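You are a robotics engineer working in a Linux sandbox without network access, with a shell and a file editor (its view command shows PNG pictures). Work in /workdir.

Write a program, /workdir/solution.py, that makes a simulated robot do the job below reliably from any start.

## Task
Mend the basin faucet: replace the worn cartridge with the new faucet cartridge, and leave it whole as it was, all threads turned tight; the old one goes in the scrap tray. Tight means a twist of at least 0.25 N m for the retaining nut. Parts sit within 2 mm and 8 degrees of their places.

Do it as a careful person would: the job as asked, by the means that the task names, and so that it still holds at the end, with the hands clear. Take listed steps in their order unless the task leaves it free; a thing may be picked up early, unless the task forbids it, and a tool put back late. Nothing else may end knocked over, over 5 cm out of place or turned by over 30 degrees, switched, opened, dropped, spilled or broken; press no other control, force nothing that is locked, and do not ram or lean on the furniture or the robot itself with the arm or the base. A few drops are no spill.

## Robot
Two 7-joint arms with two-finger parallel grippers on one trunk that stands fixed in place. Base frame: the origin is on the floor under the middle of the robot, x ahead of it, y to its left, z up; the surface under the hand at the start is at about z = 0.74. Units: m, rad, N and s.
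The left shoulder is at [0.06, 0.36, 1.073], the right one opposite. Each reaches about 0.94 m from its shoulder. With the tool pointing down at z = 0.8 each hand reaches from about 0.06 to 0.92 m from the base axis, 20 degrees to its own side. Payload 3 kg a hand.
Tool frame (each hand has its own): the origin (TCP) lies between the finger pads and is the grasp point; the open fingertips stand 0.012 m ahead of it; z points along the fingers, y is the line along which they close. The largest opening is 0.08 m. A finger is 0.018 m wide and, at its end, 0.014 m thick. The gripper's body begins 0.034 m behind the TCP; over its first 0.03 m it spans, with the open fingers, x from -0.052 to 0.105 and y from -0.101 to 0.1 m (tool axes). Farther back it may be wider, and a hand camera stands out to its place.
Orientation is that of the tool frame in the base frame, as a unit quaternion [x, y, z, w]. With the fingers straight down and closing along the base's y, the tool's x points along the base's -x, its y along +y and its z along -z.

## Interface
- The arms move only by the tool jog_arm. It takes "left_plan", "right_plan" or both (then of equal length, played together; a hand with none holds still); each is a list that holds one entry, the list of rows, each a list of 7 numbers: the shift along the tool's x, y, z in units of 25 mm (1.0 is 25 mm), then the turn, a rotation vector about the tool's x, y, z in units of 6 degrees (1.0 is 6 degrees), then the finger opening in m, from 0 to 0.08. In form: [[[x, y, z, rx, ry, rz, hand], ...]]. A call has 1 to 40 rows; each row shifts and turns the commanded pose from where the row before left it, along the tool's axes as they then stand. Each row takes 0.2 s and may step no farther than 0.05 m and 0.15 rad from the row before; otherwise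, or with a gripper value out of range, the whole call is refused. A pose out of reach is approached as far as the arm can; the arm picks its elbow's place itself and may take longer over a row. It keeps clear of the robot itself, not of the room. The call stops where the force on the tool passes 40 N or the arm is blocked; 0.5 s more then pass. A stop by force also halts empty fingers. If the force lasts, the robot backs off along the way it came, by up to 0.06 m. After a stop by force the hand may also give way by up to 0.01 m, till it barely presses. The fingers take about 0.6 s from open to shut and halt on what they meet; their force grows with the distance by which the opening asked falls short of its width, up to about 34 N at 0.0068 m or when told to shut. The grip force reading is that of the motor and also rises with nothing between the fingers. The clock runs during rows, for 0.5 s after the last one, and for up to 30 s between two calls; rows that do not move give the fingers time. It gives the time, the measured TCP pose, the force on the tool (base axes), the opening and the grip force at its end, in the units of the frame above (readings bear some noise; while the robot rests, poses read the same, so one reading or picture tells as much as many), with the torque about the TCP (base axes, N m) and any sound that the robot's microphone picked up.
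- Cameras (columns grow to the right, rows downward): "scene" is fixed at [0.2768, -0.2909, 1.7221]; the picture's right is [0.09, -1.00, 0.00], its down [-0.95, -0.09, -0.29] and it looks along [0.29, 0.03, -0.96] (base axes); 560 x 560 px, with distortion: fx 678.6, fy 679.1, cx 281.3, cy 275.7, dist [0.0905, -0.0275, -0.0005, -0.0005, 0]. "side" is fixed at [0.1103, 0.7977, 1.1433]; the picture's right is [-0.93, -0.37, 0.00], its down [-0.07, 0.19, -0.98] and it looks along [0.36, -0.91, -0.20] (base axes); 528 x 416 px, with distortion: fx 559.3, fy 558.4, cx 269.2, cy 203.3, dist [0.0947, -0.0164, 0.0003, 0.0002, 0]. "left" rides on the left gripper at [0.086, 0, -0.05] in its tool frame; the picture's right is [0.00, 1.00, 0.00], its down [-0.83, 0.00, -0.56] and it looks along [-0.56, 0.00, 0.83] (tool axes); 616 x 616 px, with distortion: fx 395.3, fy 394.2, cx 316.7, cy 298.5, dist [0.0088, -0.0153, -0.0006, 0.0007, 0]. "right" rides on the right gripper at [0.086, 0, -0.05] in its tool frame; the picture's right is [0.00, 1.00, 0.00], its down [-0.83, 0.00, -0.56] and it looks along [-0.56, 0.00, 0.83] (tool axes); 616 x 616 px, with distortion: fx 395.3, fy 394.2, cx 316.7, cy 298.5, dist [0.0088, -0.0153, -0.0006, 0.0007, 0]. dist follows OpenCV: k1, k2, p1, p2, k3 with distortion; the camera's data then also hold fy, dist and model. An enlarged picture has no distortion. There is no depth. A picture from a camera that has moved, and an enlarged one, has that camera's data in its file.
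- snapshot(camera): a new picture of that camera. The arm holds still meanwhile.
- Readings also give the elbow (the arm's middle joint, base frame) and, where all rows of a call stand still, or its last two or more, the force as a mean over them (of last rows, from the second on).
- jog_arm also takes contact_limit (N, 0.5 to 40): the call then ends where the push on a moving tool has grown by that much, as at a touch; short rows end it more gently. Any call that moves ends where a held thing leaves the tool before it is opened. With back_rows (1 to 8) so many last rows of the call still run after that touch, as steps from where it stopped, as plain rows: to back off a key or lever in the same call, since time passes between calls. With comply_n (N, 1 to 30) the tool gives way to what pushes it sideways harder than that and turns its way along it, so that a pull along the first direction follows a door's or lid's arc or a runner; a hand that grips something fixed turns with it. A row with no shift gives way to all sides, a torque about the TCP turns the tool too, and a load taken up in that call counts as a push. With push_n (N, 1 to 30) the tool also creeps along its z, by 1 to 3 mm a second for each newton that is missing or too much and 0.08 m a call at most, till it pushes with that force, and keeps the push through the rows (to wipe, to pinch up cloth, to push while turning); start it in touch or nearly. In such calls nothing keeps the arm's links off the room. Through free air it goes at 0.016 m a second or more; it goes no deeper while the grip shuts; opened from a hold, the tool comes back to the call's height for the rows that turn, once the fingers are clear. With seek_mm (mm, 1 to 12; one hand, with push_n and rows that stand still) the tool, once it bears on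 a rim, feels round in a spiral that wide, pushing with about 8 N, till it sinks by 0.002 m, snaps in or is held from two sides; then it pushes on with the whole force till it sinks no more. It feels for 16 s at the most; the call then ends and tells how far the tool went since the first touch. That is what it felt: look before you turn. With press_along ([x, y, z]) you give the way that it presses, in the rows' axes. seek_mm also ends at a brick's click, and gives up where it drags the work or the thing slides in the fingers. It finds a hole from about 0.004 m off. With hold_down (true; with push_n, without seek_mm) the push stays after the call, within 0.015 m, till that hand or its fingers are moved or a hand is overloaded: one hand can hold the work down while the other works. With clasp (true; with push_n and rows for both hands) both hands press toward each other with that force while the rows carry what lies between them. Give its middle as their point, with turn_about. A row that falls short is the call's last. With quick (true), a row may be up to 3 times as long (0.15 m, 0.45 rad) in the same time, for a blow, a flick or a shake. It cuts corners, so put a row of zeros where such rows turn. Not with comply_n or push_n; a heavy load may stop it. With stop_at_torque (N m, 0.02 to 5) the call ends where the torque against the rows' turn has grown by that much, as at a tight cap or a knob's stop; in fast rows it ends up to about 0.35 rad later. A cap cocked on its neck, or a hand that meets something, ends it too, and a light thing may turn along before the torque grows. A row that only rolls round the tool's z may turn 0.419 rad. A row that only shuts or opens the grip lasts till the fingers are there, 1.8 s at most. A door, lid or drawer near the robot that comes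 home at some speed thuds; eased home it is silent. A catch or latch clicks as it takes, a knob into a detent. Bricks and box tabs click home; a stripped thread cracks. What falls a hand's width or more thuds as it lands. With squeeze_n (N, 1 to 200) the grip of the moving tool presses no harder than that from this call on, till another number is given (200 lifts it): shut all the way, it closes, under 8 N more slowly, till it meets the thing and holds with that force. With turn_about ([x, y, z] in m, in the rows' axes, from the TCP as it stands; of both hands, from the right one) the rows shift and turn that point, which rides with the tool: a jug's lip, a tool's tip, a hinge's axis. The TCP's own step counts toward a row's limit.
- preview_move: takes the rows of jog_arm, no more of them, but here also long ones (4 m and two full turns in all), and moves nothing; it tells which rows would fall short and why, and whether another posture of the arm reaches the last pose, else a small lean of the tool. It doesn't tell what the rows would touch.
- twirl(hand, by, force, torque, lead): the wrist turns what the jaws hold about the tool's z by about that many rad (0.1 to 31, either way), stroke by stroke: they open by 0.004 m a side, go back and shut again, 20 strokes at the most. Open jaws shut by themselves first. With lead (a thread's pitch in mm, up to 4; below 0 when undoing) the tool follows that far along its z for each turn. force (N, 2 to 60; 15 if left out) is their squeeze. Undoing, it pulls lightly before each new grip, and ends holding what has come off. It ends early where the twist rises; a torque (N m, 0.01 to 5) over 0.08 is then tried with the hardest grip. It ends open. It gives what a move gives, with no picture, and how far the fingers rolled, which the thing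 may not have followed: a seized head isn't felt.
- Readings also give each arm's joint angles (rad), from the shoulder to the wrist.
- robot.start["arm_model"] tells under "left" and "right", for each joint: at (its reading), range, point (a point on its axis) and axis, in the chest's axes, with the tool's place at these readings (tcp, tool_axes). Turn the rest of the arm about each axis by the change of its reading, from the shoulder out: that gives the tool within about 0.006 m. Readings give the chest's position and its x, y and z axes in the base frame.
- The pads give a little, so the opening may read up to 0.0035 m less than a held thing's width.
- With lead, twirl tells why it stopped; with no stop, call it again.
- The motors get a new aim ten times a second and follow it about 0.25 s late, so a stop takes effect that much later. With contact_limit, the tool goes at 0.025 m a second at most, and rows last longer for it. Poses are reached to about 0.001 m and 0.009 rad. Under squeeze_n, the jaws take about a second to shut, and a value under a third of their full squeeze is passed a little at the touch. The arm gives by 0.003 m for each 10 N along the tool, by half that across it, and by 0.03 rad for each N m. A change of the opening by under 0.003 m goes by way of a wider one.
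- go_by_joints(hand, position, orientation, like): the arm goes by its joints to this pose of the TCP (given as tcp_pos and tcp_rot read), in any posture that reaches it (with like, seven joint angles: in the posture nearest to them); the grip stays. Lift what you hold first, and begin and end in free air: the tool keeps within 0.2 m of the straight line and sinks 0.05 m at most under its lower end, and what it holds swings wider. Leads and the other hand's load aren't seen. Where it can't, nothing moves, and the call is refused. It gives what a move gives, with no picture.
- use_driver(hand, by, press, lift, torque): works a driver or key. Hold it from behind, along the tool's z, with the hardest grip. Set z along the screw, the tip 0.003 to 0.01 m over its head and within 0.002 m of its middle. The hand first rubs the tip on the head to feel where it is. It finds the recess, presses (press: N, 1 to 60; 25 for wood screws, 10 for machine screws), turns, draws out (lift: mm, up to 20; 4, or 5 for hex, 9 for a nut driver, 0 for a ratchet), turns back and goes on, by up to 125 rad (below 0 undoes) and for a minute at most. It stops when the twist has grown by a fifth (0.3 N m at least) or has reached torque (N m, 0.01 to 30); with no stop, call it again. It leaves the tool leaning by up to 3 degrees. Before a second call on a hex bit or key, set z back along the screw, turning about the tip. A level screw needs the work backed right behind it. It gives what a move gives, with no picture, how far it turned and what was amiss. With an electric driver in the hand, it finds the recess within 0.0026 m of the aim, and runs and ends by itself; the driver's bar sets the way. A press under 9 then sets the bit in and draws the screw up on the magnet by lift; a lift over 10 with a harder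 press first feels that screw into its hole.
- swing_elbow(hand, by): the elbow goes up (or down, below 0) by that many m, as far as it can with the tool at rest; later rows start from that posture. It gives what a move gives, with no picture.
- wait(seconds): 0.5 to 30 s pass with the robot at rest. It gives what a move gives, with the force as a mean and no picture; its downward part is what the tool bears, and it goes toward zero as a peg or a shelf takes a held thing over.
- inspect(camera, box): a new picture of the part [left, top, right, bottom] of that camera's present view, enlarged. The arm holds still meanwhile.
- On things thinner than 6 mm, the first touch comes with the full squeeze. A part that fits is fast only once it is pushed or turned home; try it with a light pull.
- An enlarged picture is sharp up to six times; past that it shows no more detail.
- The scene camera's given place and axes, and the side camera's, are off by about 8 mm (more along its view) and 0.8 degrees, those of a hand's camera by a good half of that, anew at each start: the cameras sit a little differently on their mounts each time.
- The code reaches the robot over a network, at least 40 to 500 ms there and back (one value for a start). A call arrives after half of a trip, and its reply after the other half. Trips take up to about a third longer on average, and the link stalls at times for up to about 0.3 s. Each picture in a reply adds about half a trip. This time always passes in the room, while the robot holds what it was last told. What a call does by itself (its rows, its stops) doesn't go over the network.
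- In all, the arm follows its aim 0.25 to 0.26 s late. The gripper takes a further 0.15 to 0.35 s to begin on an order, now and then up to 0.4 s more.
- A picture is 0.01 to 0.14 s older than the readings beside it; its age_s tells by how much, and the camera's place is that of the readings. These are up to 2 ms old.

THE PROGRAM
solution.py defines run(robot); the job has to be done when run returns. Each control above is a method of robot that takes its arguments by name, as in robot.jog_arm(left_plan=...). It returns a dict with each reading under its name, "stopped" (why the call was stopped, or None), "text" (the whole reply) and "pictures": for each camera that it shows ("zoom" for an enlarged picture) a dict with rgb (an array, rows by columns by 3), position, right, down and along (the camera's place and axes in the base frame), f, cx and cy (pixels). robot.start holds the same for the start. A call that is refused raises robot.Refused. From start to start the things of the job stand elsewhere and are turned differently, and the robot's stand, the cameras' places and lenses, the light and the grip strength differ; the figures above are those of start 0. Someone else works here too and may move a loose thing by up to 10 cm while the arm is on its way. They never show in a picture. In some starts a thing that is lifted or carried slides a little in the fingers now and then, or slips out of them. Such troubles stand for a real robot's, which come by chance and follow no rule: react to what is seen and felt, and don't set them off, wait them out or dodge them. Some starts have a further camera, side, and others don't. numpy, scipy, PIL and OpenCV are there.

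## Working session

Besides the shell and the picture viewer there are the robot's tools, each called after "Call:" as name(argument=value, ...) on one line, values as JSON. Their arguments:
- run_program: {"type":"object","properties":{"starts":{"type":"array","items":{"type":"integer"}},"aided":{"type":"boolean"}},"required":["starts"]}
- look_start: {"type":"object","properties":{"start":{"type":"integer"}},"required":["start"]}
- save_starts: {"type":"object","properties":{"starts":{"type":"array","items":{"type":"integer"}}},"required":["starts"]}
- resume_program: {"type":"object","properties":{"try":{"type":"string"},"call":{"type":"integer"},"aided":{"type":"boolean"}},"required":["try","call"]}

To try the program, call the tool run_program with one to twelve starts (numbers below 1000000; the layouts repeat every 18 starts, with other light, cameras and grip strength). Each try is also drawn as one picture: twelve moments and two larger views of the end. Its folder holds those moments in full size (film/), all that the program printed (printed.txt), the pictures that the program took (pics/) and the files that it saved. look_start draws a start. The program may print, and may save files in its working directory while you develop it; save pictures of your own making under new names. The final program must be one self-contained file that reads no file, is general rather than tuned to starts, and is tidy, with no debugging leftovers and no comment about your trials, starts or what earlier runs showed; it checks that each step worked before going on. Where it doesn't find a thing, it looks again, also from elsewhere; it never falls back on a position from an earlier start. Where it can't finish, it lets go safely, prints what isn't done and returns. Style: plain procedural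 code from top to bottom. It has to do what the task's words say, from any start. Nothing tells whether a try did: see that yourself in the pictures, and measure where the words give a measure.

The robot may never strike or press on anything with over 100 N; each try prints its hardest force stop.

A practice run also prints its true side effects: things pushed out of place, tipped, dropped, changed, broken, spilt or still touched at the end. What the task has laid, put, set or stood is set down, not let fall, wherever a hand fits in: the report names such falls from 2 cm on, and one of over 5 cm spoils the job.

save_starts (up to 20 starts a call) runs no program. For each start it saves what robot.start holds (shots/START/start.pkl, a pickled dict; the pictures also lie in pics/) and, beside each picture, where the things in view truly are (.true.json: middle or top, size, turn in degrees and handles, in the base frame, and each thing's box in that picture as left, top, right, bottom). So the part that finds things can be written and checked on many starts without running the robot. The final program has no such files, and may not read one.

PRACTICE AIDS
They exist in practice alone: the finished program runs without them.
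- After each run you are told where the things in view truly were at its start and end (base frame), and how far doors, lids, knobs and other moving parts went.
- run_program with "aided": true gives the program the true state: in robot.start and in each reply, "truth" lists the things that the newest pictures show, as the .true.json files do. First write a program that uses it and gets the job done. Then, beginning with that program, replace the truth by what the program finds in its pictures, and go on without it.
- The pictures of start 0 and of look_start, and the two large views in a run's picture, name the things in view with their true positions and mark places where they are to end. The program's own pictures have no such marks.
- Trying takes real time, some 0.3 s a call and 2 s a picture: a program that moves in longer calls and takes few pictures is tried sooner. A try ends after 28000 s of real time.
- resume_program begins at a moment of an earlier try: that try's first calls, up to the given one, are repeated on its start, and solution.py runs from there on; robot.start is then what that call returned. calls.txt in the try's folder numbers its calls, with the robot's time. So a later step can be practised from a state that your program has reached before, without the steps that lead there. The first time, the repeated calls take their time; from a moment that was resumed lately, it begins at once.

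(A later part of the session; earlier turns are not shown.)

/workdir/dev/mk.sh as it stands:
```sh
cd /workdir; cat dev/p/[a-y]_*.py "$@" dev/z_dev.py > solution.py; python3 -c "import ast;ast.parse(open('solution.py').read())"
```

```bash
cd /workdir && cat dev/p/h_job.py; cat dev/z_dev.py
```

```text
# ---------------------------------------------------------------- the nut's thread

def stroke(job, sense, step, **options):
    """Grips the nut and turns it; gives how far the hand turned and why it stopped."""
    before = tool_pose(job)[1]
    stopped = jog(job, [[0] * 7] * (not job.held) + roll_rows(sense * STROKE, step, 0), **options)
    job.held, job.opening = None, 0
    return abs(turn_between(before, tool_pose(job)[1])[2]), stopped


def swing_back(job, sense, rise):
    """Opens the fingers and takes them round to the start of the next stroke."""
    job.opening, axes = job.nut.width + 0.012, downward(stroke_start(job, sense))
    jog(job, [[0] * 6 + [job.opening]] + roll_rows(turn_between(job.aim_axes, axes)[2], 0.3, job.opening))
    settle(job, job.faucet.position + UP * (NUT_SEAT + job.nut.hold + rise), axes)


def undo_nut(job):
    """Unscrews the nut till it follows a pull. Near the thread's end, where it may stick, it is turned gently."""
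    rise = job.nut.position[2] - job.table - NUT_SEAT
    for _ in range(20):
        angle, _ = stroke(job, -1, 0.135, stop_at_torque=0.3) if rise > THREAD_LENGTH - 0.001 else stroke(job, -1, 0.3)
        rise = min(rise + angle / (2 * np.pi) * THREAD_PITCH, max(rise, THREAD_LENGTH))
        if rise > THREAD_LENGTH - 0.0005 and grips(job, job.nut.width):
            before = tool_pose(job)[0]
            shift(job, 0.009 * UP, step=0.0012, contact_limit=15)
            if tool_pose(job)[0][2] > before[2] + 0.006:
                return
        swing_back(job, -1, rise)
    raise GiveUp("the nut would not come off")


def do_up_nut(job):
    """Screws the held nut down till a fresh grip can't turn it farther; tells whether it got so tight."""
    rise, resisted = THREAD_LENGTH, False
    for count in range(20):
        angle, stopped = stroke(job, 1, 0.135, stop_at_torque=TIGHT, **({} if count else {"push_n": 5}))
        rise = max(rise - angle / (2 * np.pi) * THREAD_PITCH, 0)
        tight = resisted and "torque" in (stopped or "") and angle < 0.3
        resisted = "torque" in (stopped or "")
        if tight:
            break
        swing_back(job, 1, rise)
    set_fingers(job, job.nut.width + FINGER_ROOM)
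    shift(job, 0.03 * UP, step=0.01)
    job.nut.position = job.faucet.position + UP * (NUT_SEAT + rise)
    return tight


# ---------------------------------------------------------------- putting a part on the faucet

def lower_into_place(job, lenient):
    """Lowers the held part onto its seat. Where it catches, it is raised a little and tried beside."""
    part = job.held
    seat_point = job.faucet.position + UP * part.seat
    for count, nudge in enumerate(NUDGES):
        if count % 3 == 0:
            axes = fitting_axes(job, part, job.in_hand[1])
            if axes is None:
                return False
            if count and not lift(job):
                return False
            sits_well = carry(job, seat_point - axes @ job.in_hand[0], axes) \
                and job.in_hand[0][2] < part.hold + part.spare + 0.005
            if not sits_well and not lenient:
                return False
        axes = fitting_axes(job, part, job.in_hand[1])
        if axes is None:
            return False
        goal = seat_point + axes @ (np.r_[nudge, 0] - job.in_hand[0] * [1, 0, 1])
        settle(job, np.r_[goal[:2], job.aim[2]], axes)
        lower_to(job, goal[2] - 0.003, force=3.5, step=0.0016)
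        if tool_pose(job)[0][2] - goal[2] < part.slack:
            return True
        shift(job, 0.004 * UP, step=0.002)
    return False


def press_lever_home(job):
    """Presses the held lever onto the stem; tells whether it then withstands a light pull."""
    shift(job, -0.008 * UP, step=0.001, contact_limit=14)
    fast = bool(shift(job, 0.005 * UP, step=0.0006, contact_limit=2.5))
    shift(job, -0.012 * UP, step=0.001, contact_limit=14)
    return fast


def put_on_faucet(job):
    part = job.held
    job.fast = False
    job.fittings += 1
    if not grips(job, part.width) or not lower_into_place(job, lenient=job.fittings > 2):
        (park if lift(job) else release)(job)
    elif part is job.nut:
        job.fast = do_up_nut(job)
    else:
        job.fast = part is job.new or press_lever_home(job)
        release(job)


# ---------------------------------------------------------------- the job

def locate(job, part):
    """Finds a part that the hand has just let go of or lost."""
    last_seen = np.r_[part.position[:2], job.table], part.axes
    if not (over_faucet(job, part) and find_on_faucet(job, part)):
        part.position, part.axes = last_seen
        find(job, part)


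def bring(job, part, put, arrived):
    """Takes a part and puts it somewhere, then looks where it is; again till it has arrived."""
    job.failed_grips, job.tried_places, job.fittings, job.fast = [], [], 0, False
    for _ in range(20):
        try:
            if (take_from_faucet if on_axis(job, part) else take_loose)(job, part):
                (put if lift(job) else release)(job)
        except Slipped:
            job.held = None
            part.position, part.axes = held_pose(job)
            set_fingers(job, min(job.opening + SQUEEZE + FINGER_ROOM, 0.08))
            shift(job, 0.02 * UP, step=0.01, contact_limit=12)
        locate(job, part)
        if arrived(job, part):
            return
    raise GiveUp("the " + part.name + " could not be brought to its place")


def is_parked(job, part):
    return part.position[2] < job.table + 0.03 and tilt_of(part.axes) < 0.1 and not in_tray(job, part.position)


def is_scrapped(job, part):
    return part.position[2] < job.table + 0.03 and in_tray(job, middle_of(part))


def is_fitted(job, part):
    fitted = job.fast and on_axis(job, part) and abs(part.position[2] - job.table - part.seat) < 0.0016 \
        and (part is not job.lever or abs(wrap(back_yaw(part.axes) - job.yaw)) < 0.12)
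    if fitted:
        seat(job, part)
    return fitted


def look_over_the_work(job):
    find_faucet(job)
    views = measure_faucet(job) + survey(job)
    learn_table_colour(job, views[-2:])
    map_table(job, views)
    for view in views[-2:]:
        spot(job, job.new, view)
        if spot(job, job.tray, view):
            take_off_map(job, job.tray)
    find(job, job.tray)
    take_off_map(job, job.tray)
    find(job, job.new)


def mend_faucet(job):
    look_over_the_work(job)
    for part in (job.lever, job.nut):
        bring(job, part, park, is_parked)
        job.to_do.pop(0)
    find(job, job.tray)
    bring(job, job.old, put_in_tray, is_scrapped)
    job.to_do.pop(0)
    for part in (job.new, job.nut, job.lever):
        find(job, part)
        bring(job, part, put_on_faucet, is_fitted)
        job.to_do.pop(0)


def stand_clear(job):
    """Sets down what the hand may still hold, opens it and takes it away."""
    troubles = GiveUp, Slipped, job.robot.Refused
    with suppress(*troubles):
        if job.held and lift(job):
            park(job)
    with suppress(*troubles):
        if job.held:
            lower_to(job, job.table, force=5, step=0.004)
    job.held = None
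    with suppress(*troubles):
        set_fingers(job, 0.08)
        fly(job, (np.r_[job.aim[:2], max(job.aim[2], job.table + 0.28)], job.aim_axes))


def run(robot):
    job = SimpleNamespace(robot=robot, last=robot.start, mount=np.zeros(6), table=0.74, held=None, to_do=[
        "take the lever off", "take the nut off", "put the worn cartridge in the scrap tray",
        "put the new cartridge in", "screw the nut tight", "press the lever on"])
    make_things(job)
    use_hand(job, "right")
    try:
        mend_faucet(job)
    except (GiveUp, Slipped, robot.Refused) as why:
        print("Stopped:", repr(why))
        print("Not done:", "; ".join(job.to_do))
    stand_clear(job)


import pickle as _pickle, re as _re
JOB, _CALLS, _LINES = [], [], []
np.set_printoptions(linewidth=200, suppress=True)


def LOG(*a):
    _LINES.append("%6.1f #%d " % (_Proxy.t, len(_CALLS)) + " ".join(str(x) for x in a))


class _Proxy:
    t = 0

    def __init__(self, robot):
        self._r, self.start, self.Refused = robot, robot.start, robot.Refused

    def __getattr__(self, name):
        def call(**kw):
            r = getattr(self._r, name)(**kw)
            rec = dict(r)
            if rec.get("pictures"):
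                rec["pictures"] = {c: {**p, "rgb": cv2.imencode(".png", p["rgb"])[1]} for c, p in r["pictures"].items()}
            job = JOB[0] if JOB else None
            state = None
            if job is not None and rec.get("pictures"):
                state = dict(held=job.held and job.held.name, in_hand=getattr(job, "in_hand", None), hand=getattr(job, "hand", None),
                             last={k: v for k, v in job.last.items() if k != "pictures"},
                             things={t.name: (t.position, t.axes) for t in (job.faucet, job.tray, *job.parts)})
            _CALLS.append((name, kw, rec, state))
            _Proxy.t = r.get("time_s", _Proxy.t)
            if "right_elbow" in r and r["right_elbow"][1] < -0.405:
                LOG("ELBOW", r["right_elbow"])
            if "passed its limit" in (r.get("stopped") or ""):
                LOG("FORCE", r["stopped"][:80])
            odd = [l for l in r["text"].split("\n") if _re.search("heard|sound|click|thud|crack|short", l, _re.I)]
            if odd:
                LOG("TEXT", odd)
            return r
        return call


def _truth(name):
    name = {"lever": "faucet lever", "nut": "retaining nut", "new cartridge": "faucet cartridge"}.get(name, name)
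    for n, kw, r, st in _CALLS[::-1][:3]:
        for t in r.get("truth") or []:
            if t["name"] == name and "centre" in t and r.get("pictures"):
                axes = turned(UP * np.radians(t["yaw"] - (0 if name == "scrap tray" else 90)))
                off = {"faucet lever": [0.031, 0, 0.0157], "retaining nut": [0, 0, 0.012], "scrap tray": [0, 0, 0.0175]}.get(name, [0.0015, 0, 0.033])
                return np.array(t["centre"]) - axes @ off, axes, t["tilt"]


def _where(job, it):
    if it.position is None:
        return ""
    p, a = held_pose(job) if it is job.held else (it.position, it.axes)
    s = "%s at %s y%.0f t%.0f" % (it.name, ((p - job.faucet.position) @ job.faucet.axes * 1000).round(1), np.degrees(wrap(back_yaw(a) - job.yaw)), np.degrees(tilt_of(a)))
    t = _truth(it.name)
    if t:
        s += " ERR %s y%.1f truetilt %s" % (((p - t[0]) * 1000).round(1), np.degrees(wrap(back_yaw(a) - back_yaw(t[1]))), t[2])
    return s


def _trace(name, show):
    f = globals()[name]

    def g(*a, **k):
        if not JOB:
            JOB.append(a[0])
        try:
            r = f(*a, **k)
        except Exception as e:
            LOG("!!", name, repr(e))
            raise
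        s = show(r, *a, **k)
        if s is not None:
            LOG(name, s)
        return r
    globals()[name] = g


_trace("make_things", lambda r, j: None)
_trace("measure_faucet", lambda r, j: "%s %.2f" % (j.top.round(4), np.degrees(j.yaw)))
_trace("find", lambda r, j, it: _where(j, it))
_trace("find_on_faucet", lambda r, j, it: "%s %s" % (r, _where(j, it)))
_trace("check_place", lambda r, j, it: "%s %s" % (r, _where(j, it)))
_trace("measure_held", lambda r, j: "%s %s inhand %s" % (r, _where(j, j.held), (j.in_hand[0] * 1000).round(1)))
_pitch = lambda a: np.degrees(np.arcsin(a[:, 2] @ heading(back_yaw(a))))
_trace("choose_drag", lambda r, j, it: "at %s yaw %.0f pitch %.0f way %s" % (((r[0] - j.faucet.position) @ j.faucet.axes).round(3), np.degrees(back_yaw(r[1])), _pitch(r[1]), (r[2] @ j.faucet.axes).round(3)))
_trace("choose_grip", lambda r, j, it: "NONE" if not r else "yaw %.0f pitch %.0f way %d cost %.2f" % (np.degrees(back_yaw(r.axes)), _pitch(r.axes), r.way.any(), r.cost))
_trace("choose_set_down", lambda r, j, *a: "%s yaw %.0f pitch %.0f" % (((r[0] - j.faucet.position) @ j.faucet.axes).round(3), np.degrees(back_yaw(r[1])), _pitch(r[1])))
_trace("take_loose", lambda r, j, it: None if r else "FAILED")
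_trace("take_from_faucet", lambda r, j, it: None if r else "FAILED")
_trace("lower_to", lambda r, j, *a, **k: _where(j, j.held) if j.held and k.get("force") == 3.5 else None)
_trace("lower_into_place", lambda r, j, **k: r)
_trace("press_lever_home", lambda r, j: r)
_trace("stroke", lambda r, j, sense, *a, **k: "%.0f %s" % (np.degrees(r[0]), r[1][30:60]) if r[1] else None)
_trace("do_up_nut", lambda r, j: r)
_trace("bring", lambda r, j, it, *a: "DONE " + it.name)
_trace("glide", lambda r, *a: "BUMP " + r[30:110] if r else None)
_trace("set_down", lambda r, *a: None if r else "FAILED")
_trace("measure_lever", lambda r, j: None if r else "FAILED")
_trace("lift", lambda r, *a: None if r else "FAILED")
_run = run


def run(robot):
    try:
        _run(_Proxy(robot))
    except Exception:
        import traceback
        LOG(traceback.format_exc())
        print("CRASH")
    LOG("END")
    open("log.txt", "w").write("\n".join(_LINES) + "\n")
    _pickle.dump((_CALLS, {k: v for k, v in vars(JOB[0]).items() if k not in ("robot", "last")}), open("calls.pkl", "wb"))
```

```bash
cd /workdir && cp -r dev/p dev/p_v7 && cat dev/p/[a-y]_*.py > solution.py && python3 -c "import ast;ast.parse(open('solution.py').read())" && wc solution.py && cat dev/odd.sh dev/seg.sh
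```

```text
 1761 10250 83922 solution.py
for d in "$@"; do echo "== $d $(tail -1 $d/log.txt)"; grep -E "!!|FAILED|BUMP|FORCE|False|TEXT|Trace|DROP|LANDED|way 1|choose_drag|NONE" $d/log.txt | grep -vE "heard: (pop|snap)|out of reach|measure_held False lever|TEXT \['heard: thud" | sed 's/ cartridge//; s/choose_//; s/  */ /g; s/\[ /[/g; s/^ *[0-9.]* //' | cut -c1-120; cat $d/printed.txt; done
# seg.sh run from to
awk -v a=$2 -v b=$3 '{n=substr($2,2)+0; if(n>=a&&n<=b) print}' runs/$1/log.txt | grep -vE "would fall short|ELBOW|heard: (thud|pop|snap)|Slipped" | sed 's/ cartridge//; s/choose_//; s/  */ /g; s/\[ /[/g; s/^ *[0-9.]* //; s/ truetilt / T/' | cut -c1-${4:-120}
```

Call:
run_program(starts=[237,238,239,240,241,242,243,244,245,246,247,248])

```text
start 237: the program ran to its end; ended at 551 s after 245 calls; force stops 0; side effects: none; picture: runs/048_start237/film.png
truly, at the start (base frame, m): faucet cartridge middle [0.535, -0.375, 0.773], turned -171.0 degrees; retaining nut middle [0.64, -0.32, 0.839], turned -90.0 degrees; faucet lever middle [0.609, -0.32, 0.88], turned -90.0 degrees; worn cartridge middle [0.638, -0.32, 0.843], turned -90.0 degrees; scrap tray top [0.643, -0.144, 0.744], turned 81.0 degrees; number zero tile middle [0.525, 0.017, 0.789], turned -90.0 degrees; number three tile middle [0.525, 0.058, 0.789], turned -90.0 degrees; number nine tile middle [0.525, 0.099, 0.789], turned -90.0 degrees; number one tile middle [0.525, 0.14, 0.789], turned -90.0 degrees; number six tile middle [0.525, 0.181, 0.789], turned -90.0 degrees; tile holder middle [0.525, 0.14, 0.754], turned -90.0 degrees; scrap tray middle [0.643, -0.144, 0.757], turned 81.0 degrees; number zero tile middle [0.525, 0.222, 0.789], turned -90.0 degrees
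truly, at the end (base frame, m): faucet cartridge middle [0.638, -0.32, 0.843], turned -90.0 degrees; retaining nut middle [0.64, -0.32, 0.839], turned -55.0 degrees; faucet lever middle [0.609, -0.32, 0.88], turned -90.0 degrees; worn cartridge middle [0.641, -0.143, 0.777], turned -94.0 degrees; scrap tray top [0.643, -0.144, 0.744], turned 81.0 degrees; leaflet middle [0.857, -0.235, 0.873], turned -89.0 degrees; scrap tray middle [0.643, -0.144, 0.757], turned 81.0 degrees; number zero tile middle [0.525, 0.017, 0.789], turned -90.0 degrees; number nine tile middle [0.525, 0.099, 0.789], turned -90.0 degrees; number one tile middle [0.525, 0.14, 0.789], turned -90.0 degrees; number three tile middle [0.525, 0.058, 0.789], turned -90.0 degrees; number six tile middle [0.525, 0.181, 0.789], turned -90.0 degrees

start 238: the program ran to its end; ended at 576 s after 275 calls; force stops 0; side effects: none; picture: runs/048_start238/film.png
truly, at the start (base frame, m): faucet cartridge middle [0.463, -0.22, 0.773], turned 121.0 degrees; retaining nut middle [0.64, -0.32, 0.839], turned -90.0 degrees; faucet lever middle [0.609, -0.32, 0.88], turned -90.0 degrees; worn cartridge middle [0.638, -0.32, 0.843], turned -90.0 degrees; scrap tray top [0.591, -0.144, 0.744], turned -75.0 degrees; number zero tile middle [0.525, 0.017, 0.789], turned -90.0 degrees; number three tile middle [0.525, 0.058, 0.789], turned -90.0 degrees; number nine tile middle [0.525, 0.099, 0.789], turned -90.0 degrees; number one tile middle [0.525, 0.14, 0.789], turned -90.0 degrees; number six tile middle [0.525, 0.181, 0.789], turned -90.0 degrees; measuring jug middle [0.22, -0.773, 1.02], turned 180.0 degrees; tile holder middle [0.525, 0.14, 0.754], turned -90.0 degrees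; oak number board middle [0.65, 0.14, 0.757], turned -90.0 degrees; number zero tile middle [0.525, 0.222, 0.789], turned -90.0 degrees; scrap tray middle [0.591, -0.144, 0.757], turned -75.0 degrees; number eight tile middle [0.525, 0.263, 0.789], turned -90.0 degrees
truly, at the end (base frame, m): faucet cartridge middle [0.639, -0.32, 0.843], turned -90.0 degrees; retaining nut middle [0.64, -0.32, 0.839], turned -92.0 degrees; faucet lever middle [0.609, -0.32, 0.88], turned -90.0 degrees; worn cartridge middle [0.589, -0.145, 0.777], turned -94.0 degrees; scrap tray top [0.591, -0.144, 0.744], turned -75.0 degrees; leaflet middle [0.816, -0.253, 0.873], turned -100.0 degrees; scrap tray middle [0.591, -0.144, 0.757], turned -75.0 degrees; number six tile middle [0.525, 0.181, 0.789], turned -90.0 degrees; number one tile middle [0.525, 0.14, 0.789], turned -90.0 degrees; number zero tile middle [0.525, 0.222, 0.789], turned -90.0 degrees; number nine tile middle [0.525, 0.099, 0.789], turned -90.0 degrees; number eight tile middle [0.525, 0.263, 0.789], turned -90.0 degrees; number zero tile middle [0.525, 0.017, 0.789], turned -90.0 degrees; number three tile middle [0.525, 0.058, 0.789], turned -90.0 degrees; tile holder middle [0.525, 0.14, 0.754], turned -90.0 degrees

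start 239: the program ran to its end; ended at 526 s after 245 calls; force stops 1, the hardest at 40 N; side effects: none; picture: runs/048_start239/film.png
truly, at the start (base frame, m): faucet cartridge middle [0.426, -0.095, 0.773], turned -133.0 degrees; retaining nut middle [0.59, -0.32, 0.839], turned -90.0 degrees; faucet lever middle [0.559, -0.32, 0.88], turned -90.0 degrees; worn cartridge middle [0.588, -0.32, 0.843], turned -90.0 degrees; scrap tray top [0.58, -0.132, 0.744], turned 124.0 degrees; number zero tile middle [0.475, 0.017, 0.789], turned -90.0 degrees; number three tile middle [0.475, 0.058, 0.789], turned -90.0 degrees; number nine tile middle [0.475, 0.099, 0.789], turned -90.0 degrees; number one tile middle [0.475, 0.14, 0.789], turned -90.0 degrees; oak number board middle [0.6, 0.14, 0.757], turned -90.0 degrees; number six tile middle [0.475, 0.181, 0.789], turned -90.0 degrees; tile holder middle [0.475, 0.14, 0.754], turned -90.0 degrees; number zero tile middle [0.475, 0.222, 0.789], turned -90.0 degrees; scrap tray middle [0.58, -0.132, 0.757], turned 124.0 degrees; number eight tile middle [0.475, 0.263, 0.789], turned -90.0 degrees; measuring jug middle [0.17, -0.773, 1.02], turned 180.0 degrees
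truly, at the end (base frame, m): faucet cartridge middle [0.589, -0.32, 0.843], turned -90.0 degrees; retaining nut middle [0.59, -0.32, 0.839], turned -96.0 degrees; faucet lever middle [0.559, -0.32, 0.88], turned -90.0 degrees; worn cartridge middle [0.58, -0.132, 0.777], turned -94.0 degrees; scrap tray top [0.58, -0.132, 0.744], turned 124.0 degrees; leaflet middle [0.796, -0.243, 0.873], turned -88.0 degrees; scrap tray middle [0.58, -0.132, 0.757], turned 124.0 degrees; number six tile middle [0.475, 0.181, 0.789], turned -90.0 degrees; number zero tile middle [0.475, 0.222, 0.789], turned -90.0 degrees; number one tile middle [0.475, 0.14, 0.789], turned -90.0 degrees; number eight tile middle [0.475, 0.263, 0.789], turned -90.0 degrees; number nine tile middle [0.475, 0.099, 0.789], turned -90.0 degrees; number three tile middle [0.475, 0.058, 0.789], turned -90.0 degrees; number zero tile middle [0.475, 0.017, 0.789], turned -90.0 degrees; tile holder middle [0.475, 0.14, 0.754], turned -90.0 degrees

start 240: the program ran to its end; ended at 592 s after 281 calls; force stops 0; side effects: none; picture: runs/048_start240/film.png
truly, at the start (base frame, m): faucet cartridge middle [0.405, -0.22, 0.773], turned 171.0 degrees; retaining nut middle [0.54, -0.32, 0.839], turned -90.0 degrees; faucet lever middle [0.509, -0.32, 0.88], turned -90.0 degrees; worn cartridge middle [0.538, -0.32, 0.843], turned -90.0 degrees; scrap tray top [0.575, -0.13, 0.744], turned -87.0 degrees; number zero tile middle [0.425, 0.017, 0.789], turned -90.0 degrees; number three tile middle [0.425, 0.058, 0.789], turned -90.0 degrees; number nine tile middle [0.425, 0.099, 0.789], turned -90.0 degrees; number one tile middle [0.425, 0.14, 0.789], turned -90.0 degrees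; oak number board middle [0.55, 0.14, 0.757], turned -90.0 degrees; scrap tray middle [0.575, -0.13, 0.757], turned -87.0 degrees; number six tile middle [0.425, 0.181, 0.789], turned -90.0 degrees; tile holder middle [0.425, 0.14, 0.754], turned -90.0 degrees; number zero tile middle [0.425, 0.222, 0.789], turned -90.0 degrees; number eight tile middle [0.425, 0.263, 0.789], turned -90.0 degrees; measuring jug middle [0.12, -0.773, 1.02], turned 180.0 degrees
truly, at the end (base frame, m): faucet cartridge middle [0.538, -0.32, 0.843], turned -90.0 degrees; retaining nut middle [0.54, -0.32, 0.839], turned -94.0 degrees; faucet lever middle [0.509, -0.32, 0.88], turned -90.0 degrees; worn cartridge middle [0.574, -0.131, 0.777], turned -85.0 degrees; scrap tray top [0.575, -0.13, 0.744], turned -87.0 degrees; leaflet middle [0.781, -0.284, 0.873], turned -94.0 degrees; scrap tray middle [0.575, -0.13, 0.757], turned -87.0 degrees; number six tile middle [0.425, 0.181, 0.789], turned -90.0 degrees; number one tile middle [0.425, 0.14, 0.789], turned -90.0 degrees; number zero tile middle [0.425, 0.222, 0.789], turned -90.0 degrees; number nine tile middle [0.425, 0.099, 0.789], turned -90.0 degrees; number three tile middle [0.425, 0.058, 0.789], turned -90.0 degrees; number zero tile middle [0.425, 0.017, 0.789], turned -90.0 degrees; tile holder middle [0.425, 0.14, 0.754], turned -90.0 degrees

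start 241: the program ran to its end; ended at 573 s after 257 calls; force stops 0; side effects: none; picture: runs/048_start241/film.png
truly, at the start (base frame, m): faucet cartridge middle [0.72, -0.043, 0.773], turned 144.0 degrees; retaining nut middle [0.74, -0.32, 0.839], turned -90.0 degrees; faucet lever middle [0.709, -0.32, 0.88], turned -90.0 degrees; worn cartridge middle [0.738, -0.32, 0.843], turned -90.0 degrees; scrap tray top [0.607, -0.226, 0.744], turned 84.0 degrees; number zero tile middle [0.625, 0.017, 0.789], turned -90.0 degrees; number three tile middle [0.625, 0.058, 0.789], turned -90.0 degrees; number nine tile middle [0.625, 0.099, 0.789], turned -90.0 degrees; number one tile middle [0.625, 0.14, 0.789], turned -90.0 degrees; scrap tray middle [0.607, -0.226, 0.757], turned 84.0 degrees; number six tile middle [0.625, 0.181, 0.789], turned -90.0 degrees; tile holder middle [0.625, 0.14, 0.754], turned -90.0 degrees; number zero tile middle [0.625, 0.222, 0.789], turned -90.0 degrees; measuring jug middle [0.32, -0.773, 1.02], turned 180.0 degrees; number eight tile middle [0.625, 0.263, 0.789], turned -90.0 degrees
truly, at the end (base frame, m): faucet cartridge middle [0.738, -0.32, 0.843], turned -91.0 degrees; retaining nut middle [0.74, -0.32, 0.839], turned -68.0 degrees; faucet lever middle [0.709, -0.32, 0.88], turned -90.0 degrees; worn cartridge middle [0.606, -0.226, 0.777], turned -95.0 degrees; scrap tray top [0.607, -0.226, 0.744], turned 84.0 degrees; leaflet middle [0.944, -0.338, 0.873], turned -81.0 degrees; scrap tray middle [0.607, -0.226, 0.757], turned 84.0 degrees; number zero tile middle [0.625, 0.017, 0.789], turned -90.0 degrees

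start 242: the program ran to its end; ended at 538 s after 245 calls; force stops 0; side effects: none; picture: runs/048_start242/film.png
truly, at the start (base frame, m): faucet cartridge middle [0.426, -0.355, 0.773], turned 138.0 degrees; retaining nut middle [0.59, -0.32, 0.839], turned -90.0 degrees; faucet lever middle [0.559, -0.32, 0.88], turned -90.0 degrees; worn cartridge middle [0.588, -0.32, 0.843], turned -90.0 degrees; scrap tray top [0.625, -0.13, 0.744], turned -87.0 degrees; number zero tile middle [0.475, 0.017, 0.789], turned -90.0 degrees; number three tile middle [0.475, 0.058, 0.789], turned -90.0 degrees; number nine tile middle [0.475, 0.099, 0.789], turned -90.0 degrees; number one tile middle [0.475, 0.14, 0.789], turned -90.0 degrees; scrap tray middle [0.625, -0.13, 0.757], turned -87.0 degrees; oak number board middle [0.6, 0.14, 0.757], turned -90.0 degrees; number six tile middle [0.475, 0.181, 0.789], turned -90.0 degrees; tile holder middle [0.475, 0.14, 0.754], turned -90.0 degrees; number zero tile middle [0.475, 0.222, 0.789], turned -90.0 degrees; measuring jug middle [0.17, -0.773, 1.02], turned 180.0 degrees
truly, at the end (base frame, m): faucet cartridge middle [0.588, -0.32, 0.843], turned -90.0 degrees; retaining nut middle [0.59, -0.32, 0.839], turned -66.0 degrees; faucet lever middle [0.559, -0.32, 0.88], turned -90.0 degrees; worn cartridge middle [0.623, -0.13, 0.777], turned -94.0 degrees; scrap tray top [0.625, -0.13, 0.744], turned -87.0 degrees; leaflet middle [0.818, -0.351, 0.873], turned -94.0 degrees; scrap tray middle [0.625, -0.13, 0.757], turned -87.0 degrees; number six tile middle [0.475, 0.181, 0.789], turned -90.0 degrees; number one tile middle [0.475, 0.14, 0.789], turned -90.0 degrees; number zero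 tile middle [0.475, 0.222, 0.789], turned -90.0 degrees; number nine tile middle [0.475, 0.099, 0.789], turned -90.0 degrees; number three tile middle [0.475, 0.058, 0.789], turned -90.0 degrees; number zero tile middle [0.475, 0.017, 0.789], turned -90.0 degrees; tile holder middle [0.475, 0.14, 0.754], turned -90.0 degrees

start 243: the program ran to its end; ended at 684 s after 330 calls; force stops 0; side effects: none; picture: runs/048_start243/film.png
truly, at the start (base frame, m): faucet cartridge middle [0.43, -0.19, 0.773], turned -34.0 degrees; retaining nut middle [0.54, -0.32, 0.839], turned -90.0 degrees; faucet lever middle [0.509, -0.32, 0.88], turned -90.0 degrees; worn cartridge middle [0.538, -0.32, 0.843], turned -90.0 degrees; scrap tray top [0.575, -0.13, 0.744], turned -87.0 degrees; number zero tile middle [0.425, 0.017, 0.789], turned -90.0 degrees; number three tile middle [0.425, 0.058, 0.789], turned -90.0 degrees; number nine tile middle [0.425, 0.099, 0.789], turned -90.0 degrees; number one tile middle [0.425, 0.14, 0.789], turned -90.0 degrees; scrap tray middle [0.575, -0.13, 0.757], turned -87.0 degrees; number six tile middle [0.425, 0.181, 0.789], turned -90.0 degrees; tile holder middle [0.425, 0.14, 0.754], turned -90.0 degrees; number zero tile middle [0.425, 0.222, 0.789], turned -90.0 degrees; oak number board middle [0.55, 0.14, 0.757], turned -90.0 degrees; measuring jug middle [0.12, -0.773, 1.02], turned 180.0 degrees
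truly, at the end (base frame, m): faucet cartridge middle [0.538, -0.32, 0.843], turned -89.0 degrees; retaining nut middle [0.54, -0.32, 0.839], turned -70.0 degrees; faucet lever middle [0.509, -0.32, 0.88], turned -90.0 degrees; worn cartridge middle [0.573, -0.131, 0.777], turned -93.0 degrees; scrap tray top [0.575, -0.13, 0.744], turned -87.0 degrees; leaflet middle [0.764, -0.386, 0.873], turned -87.0 degrees; scrap tray middle [0.575, -0.13, 0.757], turned -87.0 degrees; number nine tile middle [0.425, 0.099, 0.789], turned -90.0 degrees; number one tile middle [0.425, 0.14, 0.789], turned -90.0 degrees; number three tile middle [0.425, 0.058, 0.789], turned -90.0 degrees; number six tile middle [0.425, 0.181, 0.789], turned -90.0 degrees; number zero tile middle [0.425, 0.017, 0.789], turned -90.0 degrees; number zero tile middle [0.425, 0.222, 0.789], turned -90.0 degrees; tile holder middle [0.425, 0.14, 0.754], turned -90.0 degrees

start 244: the program ran to its end; ended at 526 s after 259 calls; force stops 0; side effects: none; picture: runs/048_start244/film.png
truly, at the start (base frame, m): faucet cartridge middle [0.383, -0.191, 0.773], turned 162.0 degrees; retaining nut middle [0.54, -0.32, 0.839], turned -90.0 degrees; faucet lever middle [0.509, -0.32, 0.88], turned -90.0 degrees; worn cartridge middle [0.538, -0.32, 0.843], turned -90.0 degrees; scrap tray top [0.534, -0.123, 0.744], turned 48.0 degrees; number zero tile middle [0.425, 0.017, 0.789], turned -90.0 degrees; number three tile middle [0.425, 0.058, 0.789], turned -90.0 degrees; number nine tile middle [0.425, 0.099, 0.789], turned -90.0 degrees; number one tile middle [0.425, 0.14, 0.789], turned -90.0 degrees; measuring jug middle [0.12, -0.773, 1.02], turned 180.0 degrees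; number six tile middle [0.425, 0.181, 0.789], turned -90.0 degrees; leaflet middle [0.777, -0.431, 0.873], turned -91.0 degrees; scrap tray middle [0.534, -0.123, 0.757], turned 48.0 degrees; oak number board middle [0.55, 0.14, 0.757], turned -90.0 degrees; tile holder middle [0.425, 0.14, 0.754], turned -90.0 degrees; number zero tile middle [0.425, 0.222, 0.789], turned -90.0 degrees
truly, at the end (base frame, m): faucet cartridge middle [0.538, -0.321, 0.843], turned -90.0 degrees; retaining nut middle [0.54, -0.32, 0.839], turned -87.0 degrees; faucet lever middle [0.509, -0.32, 0.88], turned -90.0 degrees; worn cartridge middle [0.533, -0.123, 0.777], turned -93.0 degrees; scrap tray top [0.534, -0.123, 0.744], turned 48.0 degrees; leaflet middle [0.777, -0.431, 0.873], turned -91.0 degrees; scrap tray middle [0.534, -0.123, 0.757], turned 48.0 degrees; number one tile middle [0.425, 0.14, 0.789], turned -90.0 degrees; number six tile middle [0.425, 0.181, 0.789], turned -90.0 degrees; number nine tile middle [0.425, 0.099, 0.789], turned -90.0 degrees; number zero tile middle [0.425, 0.222, 0.789], turned -90.0 degrees; number three tile middle [0.425, 0.058, 0.789], turned -90.0 degrees; number eight tile middle [0.425, 0.263, 0.789], turned -90.0 degrees; number zero tile middle [0.425, 0.017, 0.789], turned -90.0 degrees; tile holder middle [0.425, 0.14, 0.754], turned -90.0 degrees

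start 245: the program ran to its end; ended at 544 s after 247 calls; force stops 0; side effects: none; picture: runs/048_start245/film.png
truly, at the start (base frame, m): faucet cartridge middle [0.496, -0.187, 0.773], turned -179.0 degrees; retaining nut middle [0.64, -0.32, 0.839], turned -90.0 degrees; faucet lever middle [0.609, -0.32, 0.88], turned -90.0 degrees; worn cartridge middle [0.638, -0.32, 0.843], turned -90.0 degrees; scrap tray top [0.675, -0.13, 0.744], turned -87.0 degrees; number zero tile middle [0.525, 0.017, 0.789], turned -90.0 degrees; number three tile middle [0.525, 0.058, 0.789], turned -90.0 degrees; number nine tile middle [0.525, 0.099, 0.789], turned -90.0 degrees; number one tile middle [0.525, 0.14, 0.789], turned -90.0 degrees; measuring jug middle [0.22, -0.773, 1.02], turned 180.0 degrees; number six tile middle [0.525, 0.181, 0.789], turned -90.0 degrees; tile holder middle [0.525, 0.14, 0.754], turned -90.0 degrees; number zero tile middle [0.525, 0.222, 0.789], turned -90.0 degrees
truly, at the end (base frame, m): faucet cartridge middle [0.638, -0.32, 0.843], turned -90.0 degrees; retaining nut middle [0.64, -0.32, 0.839], turned -109.0 degrees; faucet lever middle [0.609, -0.32, 0.88], turned -90.0 degrees; worn cartridge middle [0.674, -0.132, 0.777], turned -85.0 degrees; scrap tray top [0.675, -0.13, 0.744], turned -87.0 degrees; leaflet middle [0.88, -0.367, 0.873], turned -94.0 degrees; scrap tray middle [0.675, -0.13, 0.757], turned -87.0 degrees; number zero tile middle [0.525, 0.017, 0.789], turned -90.0 degrees; number one tile middle [0.525, 0.14, 0.789], turned -90.0 degrees; number nine tile middle [0.525, 0.099, 0.789], turned -90.0 degrees; number six tile middle [0.525, 0.181, 0.789], turned -90.0 degrees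; number three tile middle [0.525, 0.058, 0.789], turned -90.0 degrees; number zero tile middle [0.525, 0.222, 0.789], turned -90.0 degrees; number eight tile middle [0.525, 0.263, 0.789], turned -90.0 degrees

start 246: the program ran to its end; ended at 665 s after 276 calls; force stops 0; side effects: none; picture: runs/048_start246/film.png
truly, at the start (base frame, m): faucet cartridge middle [0.424, -0.241, 0.773], turned -109.0 degrees; retaining nut middle [0.54, -0.32, 0.839], turned -90.0 degrees; faucet lever middle [0.509, -0.32, 0.88], turned -90.0 degrees; worn cartridge middle [0.538, -0.32, 0.843], turned -90.0 degrees; scrap tray top [0.477, -0.097, 0.744], turned 10.0 degrees; number zero tile middle [0.425, 0.017, 0.789], turned -90.0 degrees; number three tile middle [0.425, 0.058, 0.789], turned -90.0 degrees; scrap tray middle [0.477, -0.097, 0.757], turned 10.0 degrees; number nine tile middle [0.425, 0.099, 0.789], turned -90.0 degrees; number one tile middle [0.425, 0.14, 0.789], turned -90.0 degrees; tile holder middle [0.425, 0.14, 0.754], turned -90.0 degrees; oak number board middle [0.55, 0.14, 0.757], turned -90.0 degrees; leaflet middle [0.764, -0.368, 0.873], turned -88.0 degrees; measuring jug middle [0.12, -0.773, 1.02], turned 180.0 degrees
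truly, at the end (base frame, m): faucet cartridge middle [0.538, -0.32, 0.843], turned -90.0 degrees; retaining nut middle [0.54, -0.32, 0.839], turned -90.0 degrees; faucet lever middle [0.509, -0.32, 0.88], turned -90.0 degrees; worn cartridge middle [0.476, -0.097, 0.777], turned -86.0 degrees; scrap tray top [0.477, -0.097, 0.744], turned 10.0 degrees; leaflet middle [0.764, -0.368, 0.873], turned -88.0 degrees; scrap tray middle [0.477, -0.097, 0.757], turned 10.0 degrees; number one tile middle [0.425, 0.14, 0.789], turned -90.0 degrees; number nine tile middle [0.425, 0.099, 0.789], turned -90.0 degrees; number three tile middle [0.425, 0.058, 0.789], turned -90.0 degrees; number zero tile middle [0.425, 0.017, 0.789], turned -90.0 degrees; tile holder middle [0.425, 0.14, 0.754], turned -90.0 degrees

start 247: the program ran to its end; ended at 607 s after 247 calls; force stops 0; side effects: none; picture: runs/048_start247/film.png
truly, at the start (base frame, m): faucet cartridge middle [0.402, -0.034, 0.773], turned -76.0 degrees; retaining nut middle [0.59, -0.32, 0.839], turned -90.0 degrees; faucet lever middle [0.559, -0.32, 0.88], turned -90.0 degrees; worn cartridge middle [0.588, -0.32, 0.843], turned -90.0 degrees; scrap tray top [0.553, -0.141, 0.744], turned -98.0 degrees; number zero tile middle [0.475, 0.017, 0.789], turned -90.0 degrees; number three tile middle [0.475, 0.058, 0.789], turned -90.0 degrees; number nine tile middle [0.475, 0.099, 0.789], turned -90.0 degrees; oak number board middle [0.6, 0.14, 0.757], turned -90.0 degrees; number one tile middle [0.475, 0.14, 0.789], turned -90.0 degrees; number six tile middle [0.475, 0.181, 0.789], turned -90.0 degrees; tile holder middle [0.475, 0.14, 0.754], turned -90.0 degrees;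 number zero tile middle [0.475, 0.222, 0.789], turned -90.0 degrees; scrap tray middle [0.553, -0.141, 0.757], turned -98.0 degrees; leaflet middle [0.781, -0.243, 0.873], turned -102.0 degrees; number eight tile middle [0.475, 0.263, 0.789], turned -90.0 degrees
truly, at the end (base frame, m): faucet cartridge middle [0.588, -0.32, 0.843], turned -90.0 degrees; retaining nut middle [0.59, -0.32, 0.839], turned -88.0 degrees; faucet lever middle [0.559, -0.32, 0.88], turned -90.0 degrees; worn cartridge middle [0.552, -0.141, 0.777], turned -93.0 degrees; scrap tray top [0.553, -0.141, 0.744], turned -98.0 degrees; leaflet middle [0.781, -0.243, 0.873], turned -102.0 degrees; scrap tray middle [0.553, -0.141, 0.757], turned -98.0 degrees; number six tile middle [0.475, 0.181, 0.789], turned -90.0 degrees; number zero tile middle [0.475, 0.222, 0.789], turned -90.0 degrees; number one tile middle [0.475, 0.14, 0.789], turned -90.0 degrees; number eight tile middle [0.475, 0.263, 0.789], turned -90.0 degrees; number nine tile middle [0.475, 0.099, 0.789], turned -90.0 degrees; number three tile middle [0.475, 0.058, 0.789], turned -90.0 degrees; tile holder middle [0.475, 0.14, 0.754], turned -90.0 degrees; number zero tile middle [0.475, 0.017, 0.789], turned -90.0 degrees

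start 248: the program ran to its end; ended at 535 s after 249 calls; force stops 0; side effects: none; picture: runs/048_start248/film.png
truly, at the start (base frame, m): faucet cartridge middle [0.434, -0.18, 0.773], turned -111.0 degrees; retaining nut middle [0.54, -0.32, 0.839], turned -90.0 degrees; faucet lever middle [0.509, -0.32, 0.88], turned -90.0 degrees; worn cartridge middle [0.538, -0.32, 0.843], turned -90.0 degrees; scrap tray top [0.575, -0.13, 0.744], turned -87.0 degrees; number zero tile middle [0.425, 0.017, 0.789], turned -90.0 degrees; number three tile middle [0.425, 0.058, 0.789], turned -90.0 degrees; number nine tile middle [0.425, 0.099, 0.789], turned -90.0 degrees; number one tile middle [0.425, 0.14, 0.789], turned -90.0 degrees; number six tile middle [0.425, 0.181, 0.789], turned -90.0 degrees; oak number board middle [0.55, 0.14, 0.757], turned -90.0 degrees; tile holder middle [0.425, 0.14, 0.754], turned -90.0 degrees; number zero tile middle [0.425, 0.222, 0.789], turned -90.0 degrees; scrap tray middle [0.575, -0.13, 0.757], turned -87.0 degrees; number eight tile middle [0.425, 0.263, 0.789], turned -90.0 degrees
truly, at the end (base frame, m): faucet cartridge middle [0.538, -0.32, 0.843], turned -90.0 degrees; retaining nut middle [0.54, -0.32, 0.839], turned -82.0 degrees; faucet lever middle [0.509, -0.32, 0.88], turned -90.0 degrees; worn cartridge middle [0.576, -0.13, 0.777], turned -94.0 degrees; scrap tray top [0.575, -0.13, 0.744], turned -87.0 degrees; leaflet middle [0.769, -0.346, 0.873], turned -88.0 degrees; scrap tray middle [0.575, -0.13, 0.757], turned -87.0 degrees; number one tile middle [0.425, 0.14, 0.789], turned -90.0 degrees; number six tile middle [0.425, 0.181, 0.789], turned -90.0 degrees; number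 nine tile middle [0.425, 0.099, 0.789], turned -90.0 degrees; number zero tile middle [0.425, 0.222, 0.789], turned -90.0 degrees; number three tile middle [0.425, 0.058, 0.789], turned -90.0 degrees; number eight tile middle [0.425, 0.263, 0.789], turned -90.0 degrees; number zero tile middle [0.425, 0.017, 0.789], turned -90.0 degrees; tile holder middle [0.425, 0.14, 0.754], turned -90.0 degrees
```

```bash
cd /workdir && for d in runs/048_*; do echo "$d: $(cat $d/printed.txt | head -3)"; done; ls runs/048_start239; head -5 runs/048_start239/calls.txt | cut -c1-300; grep -n -i "force\b\|passed" runs/048_start239/calls.txt | cut -c1-260 | head -20
```

```text
runs/048_start237: 
runs/048_start238: 
runs/048_start239: 
runs/048_start240: 
runs/048_start241: 
runs/048_start242: 
runs/048_start243: 
runs/048_start244: 
runs/048_start245: 
runs/048_start246: 
runs/048_start247: 
runs/048_start248: 
calls.txt
film
film.png
pics
printed.txt
solution.py
1 0.7 s inspect
2 2.7 s go_by_joints
3 5.7 s jog_arm
4 6.9 s go_by_joints
5 9.5 s jog_arm
```

View /workdir/runs/048_start239/film.png

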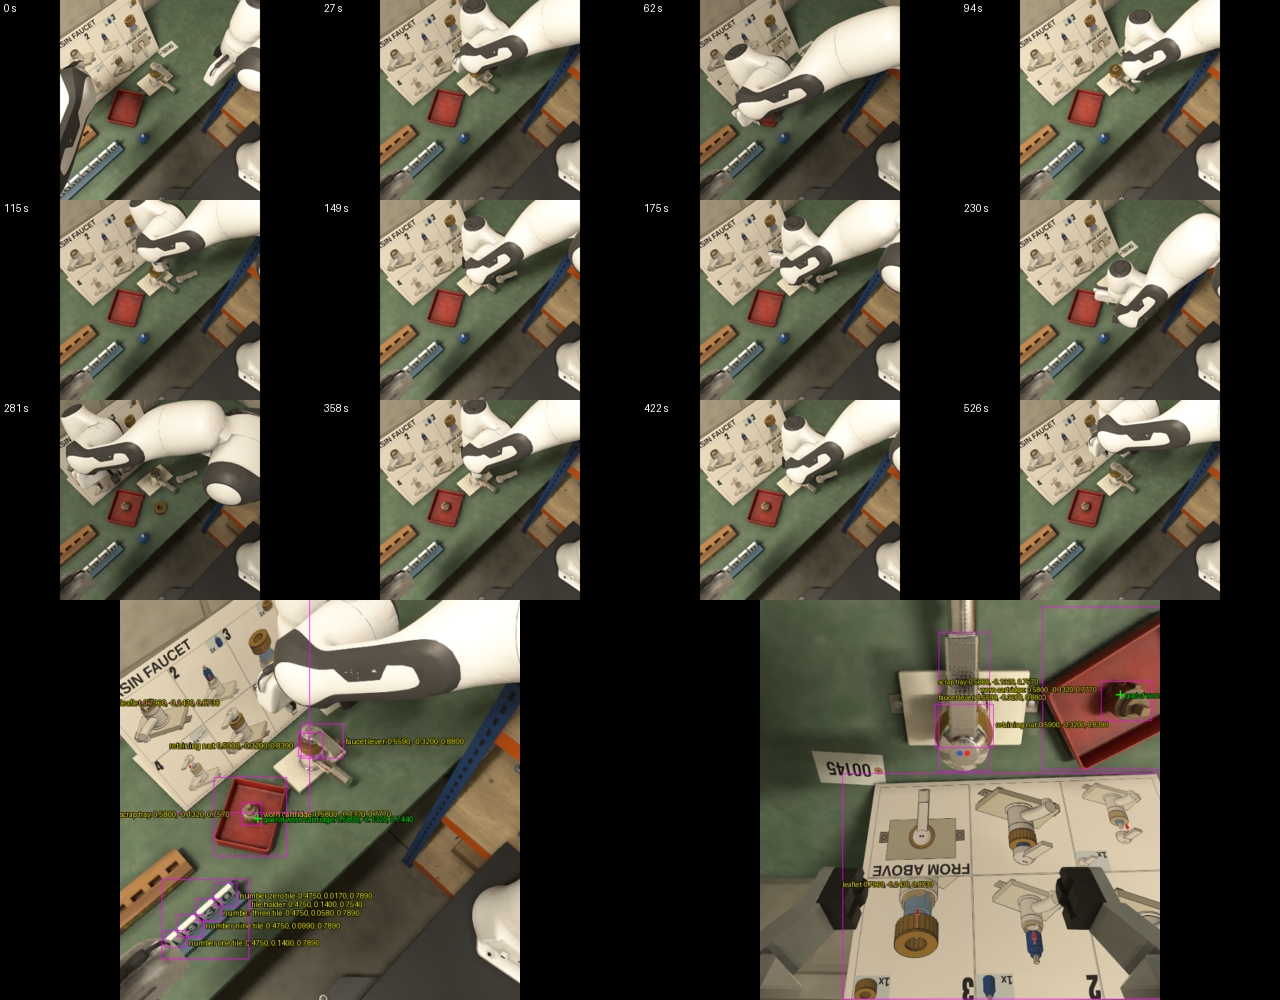

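```bash
cd /workdir && awk '{print NF}' runs/048_start239/calls.txt | sort | uniq -c; awk 'NF>4' runs/048_start239/calls.txt | head -30; grep -h "FORCE" runs/04[3-7]*/log.txt | head -20
```

```text
    245 4
 282.3 #100 FORCE stopped in row 14 (right hand): the force on the tool passed its limit at 40 N (
 424.7 #151 FORCE stopped in row 13 (right hand): the force on the tool passed its limit at 40 N (
 562.3 #202 FORCE stopped in row 19 (right hand): the force on the tool passed its limit at 40 N (
 125.7 #45 FORCE stopped in row 1 (right hand): the force on the tool passed its limit at 40 N (t
 193.9 #87 FORCE stopped in row 1 (right hand): the force on the tool passed its limit at 40 N (t
 246.4 #123 FORCE stopped in row 1 (right hand): the force on the tool passed its limit at 40 N (t
1145.2 #743 FORCE stopped in row 1 (right hand): the force on the tool passed its limit at 40 N (t
 262.8 #117 FORCE stopped in row 1 (right hand): the force on the tool passed its limit at 40 N (t
 927.6 #421 FORCE stopped in row 22 (right hand): the force on the tool passed its limit at 40 N (
1325.7 #502 FORCE stopped in row 11 (right hand): the force on the tool passed its limit at 40 N (
1505.3 #546 FORCE stopped in row 22 (right hand): the force on the tool passed its limit at 40 N (
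```

```bash
cd /workdir && cp solution.py dev/locked_048.py && sh dev/mk.sh && tail -3 solution.py
```

```text
    LOG("END")
    open("log.txt", "w").write("\n".join(_LINES) + "\n")
    _pickle.dump((_CALLS, {k: v for k, v in vars(JOB[0]).items() if k not in ("robot", "last")}), open("calls.pkl", "wb"))
```

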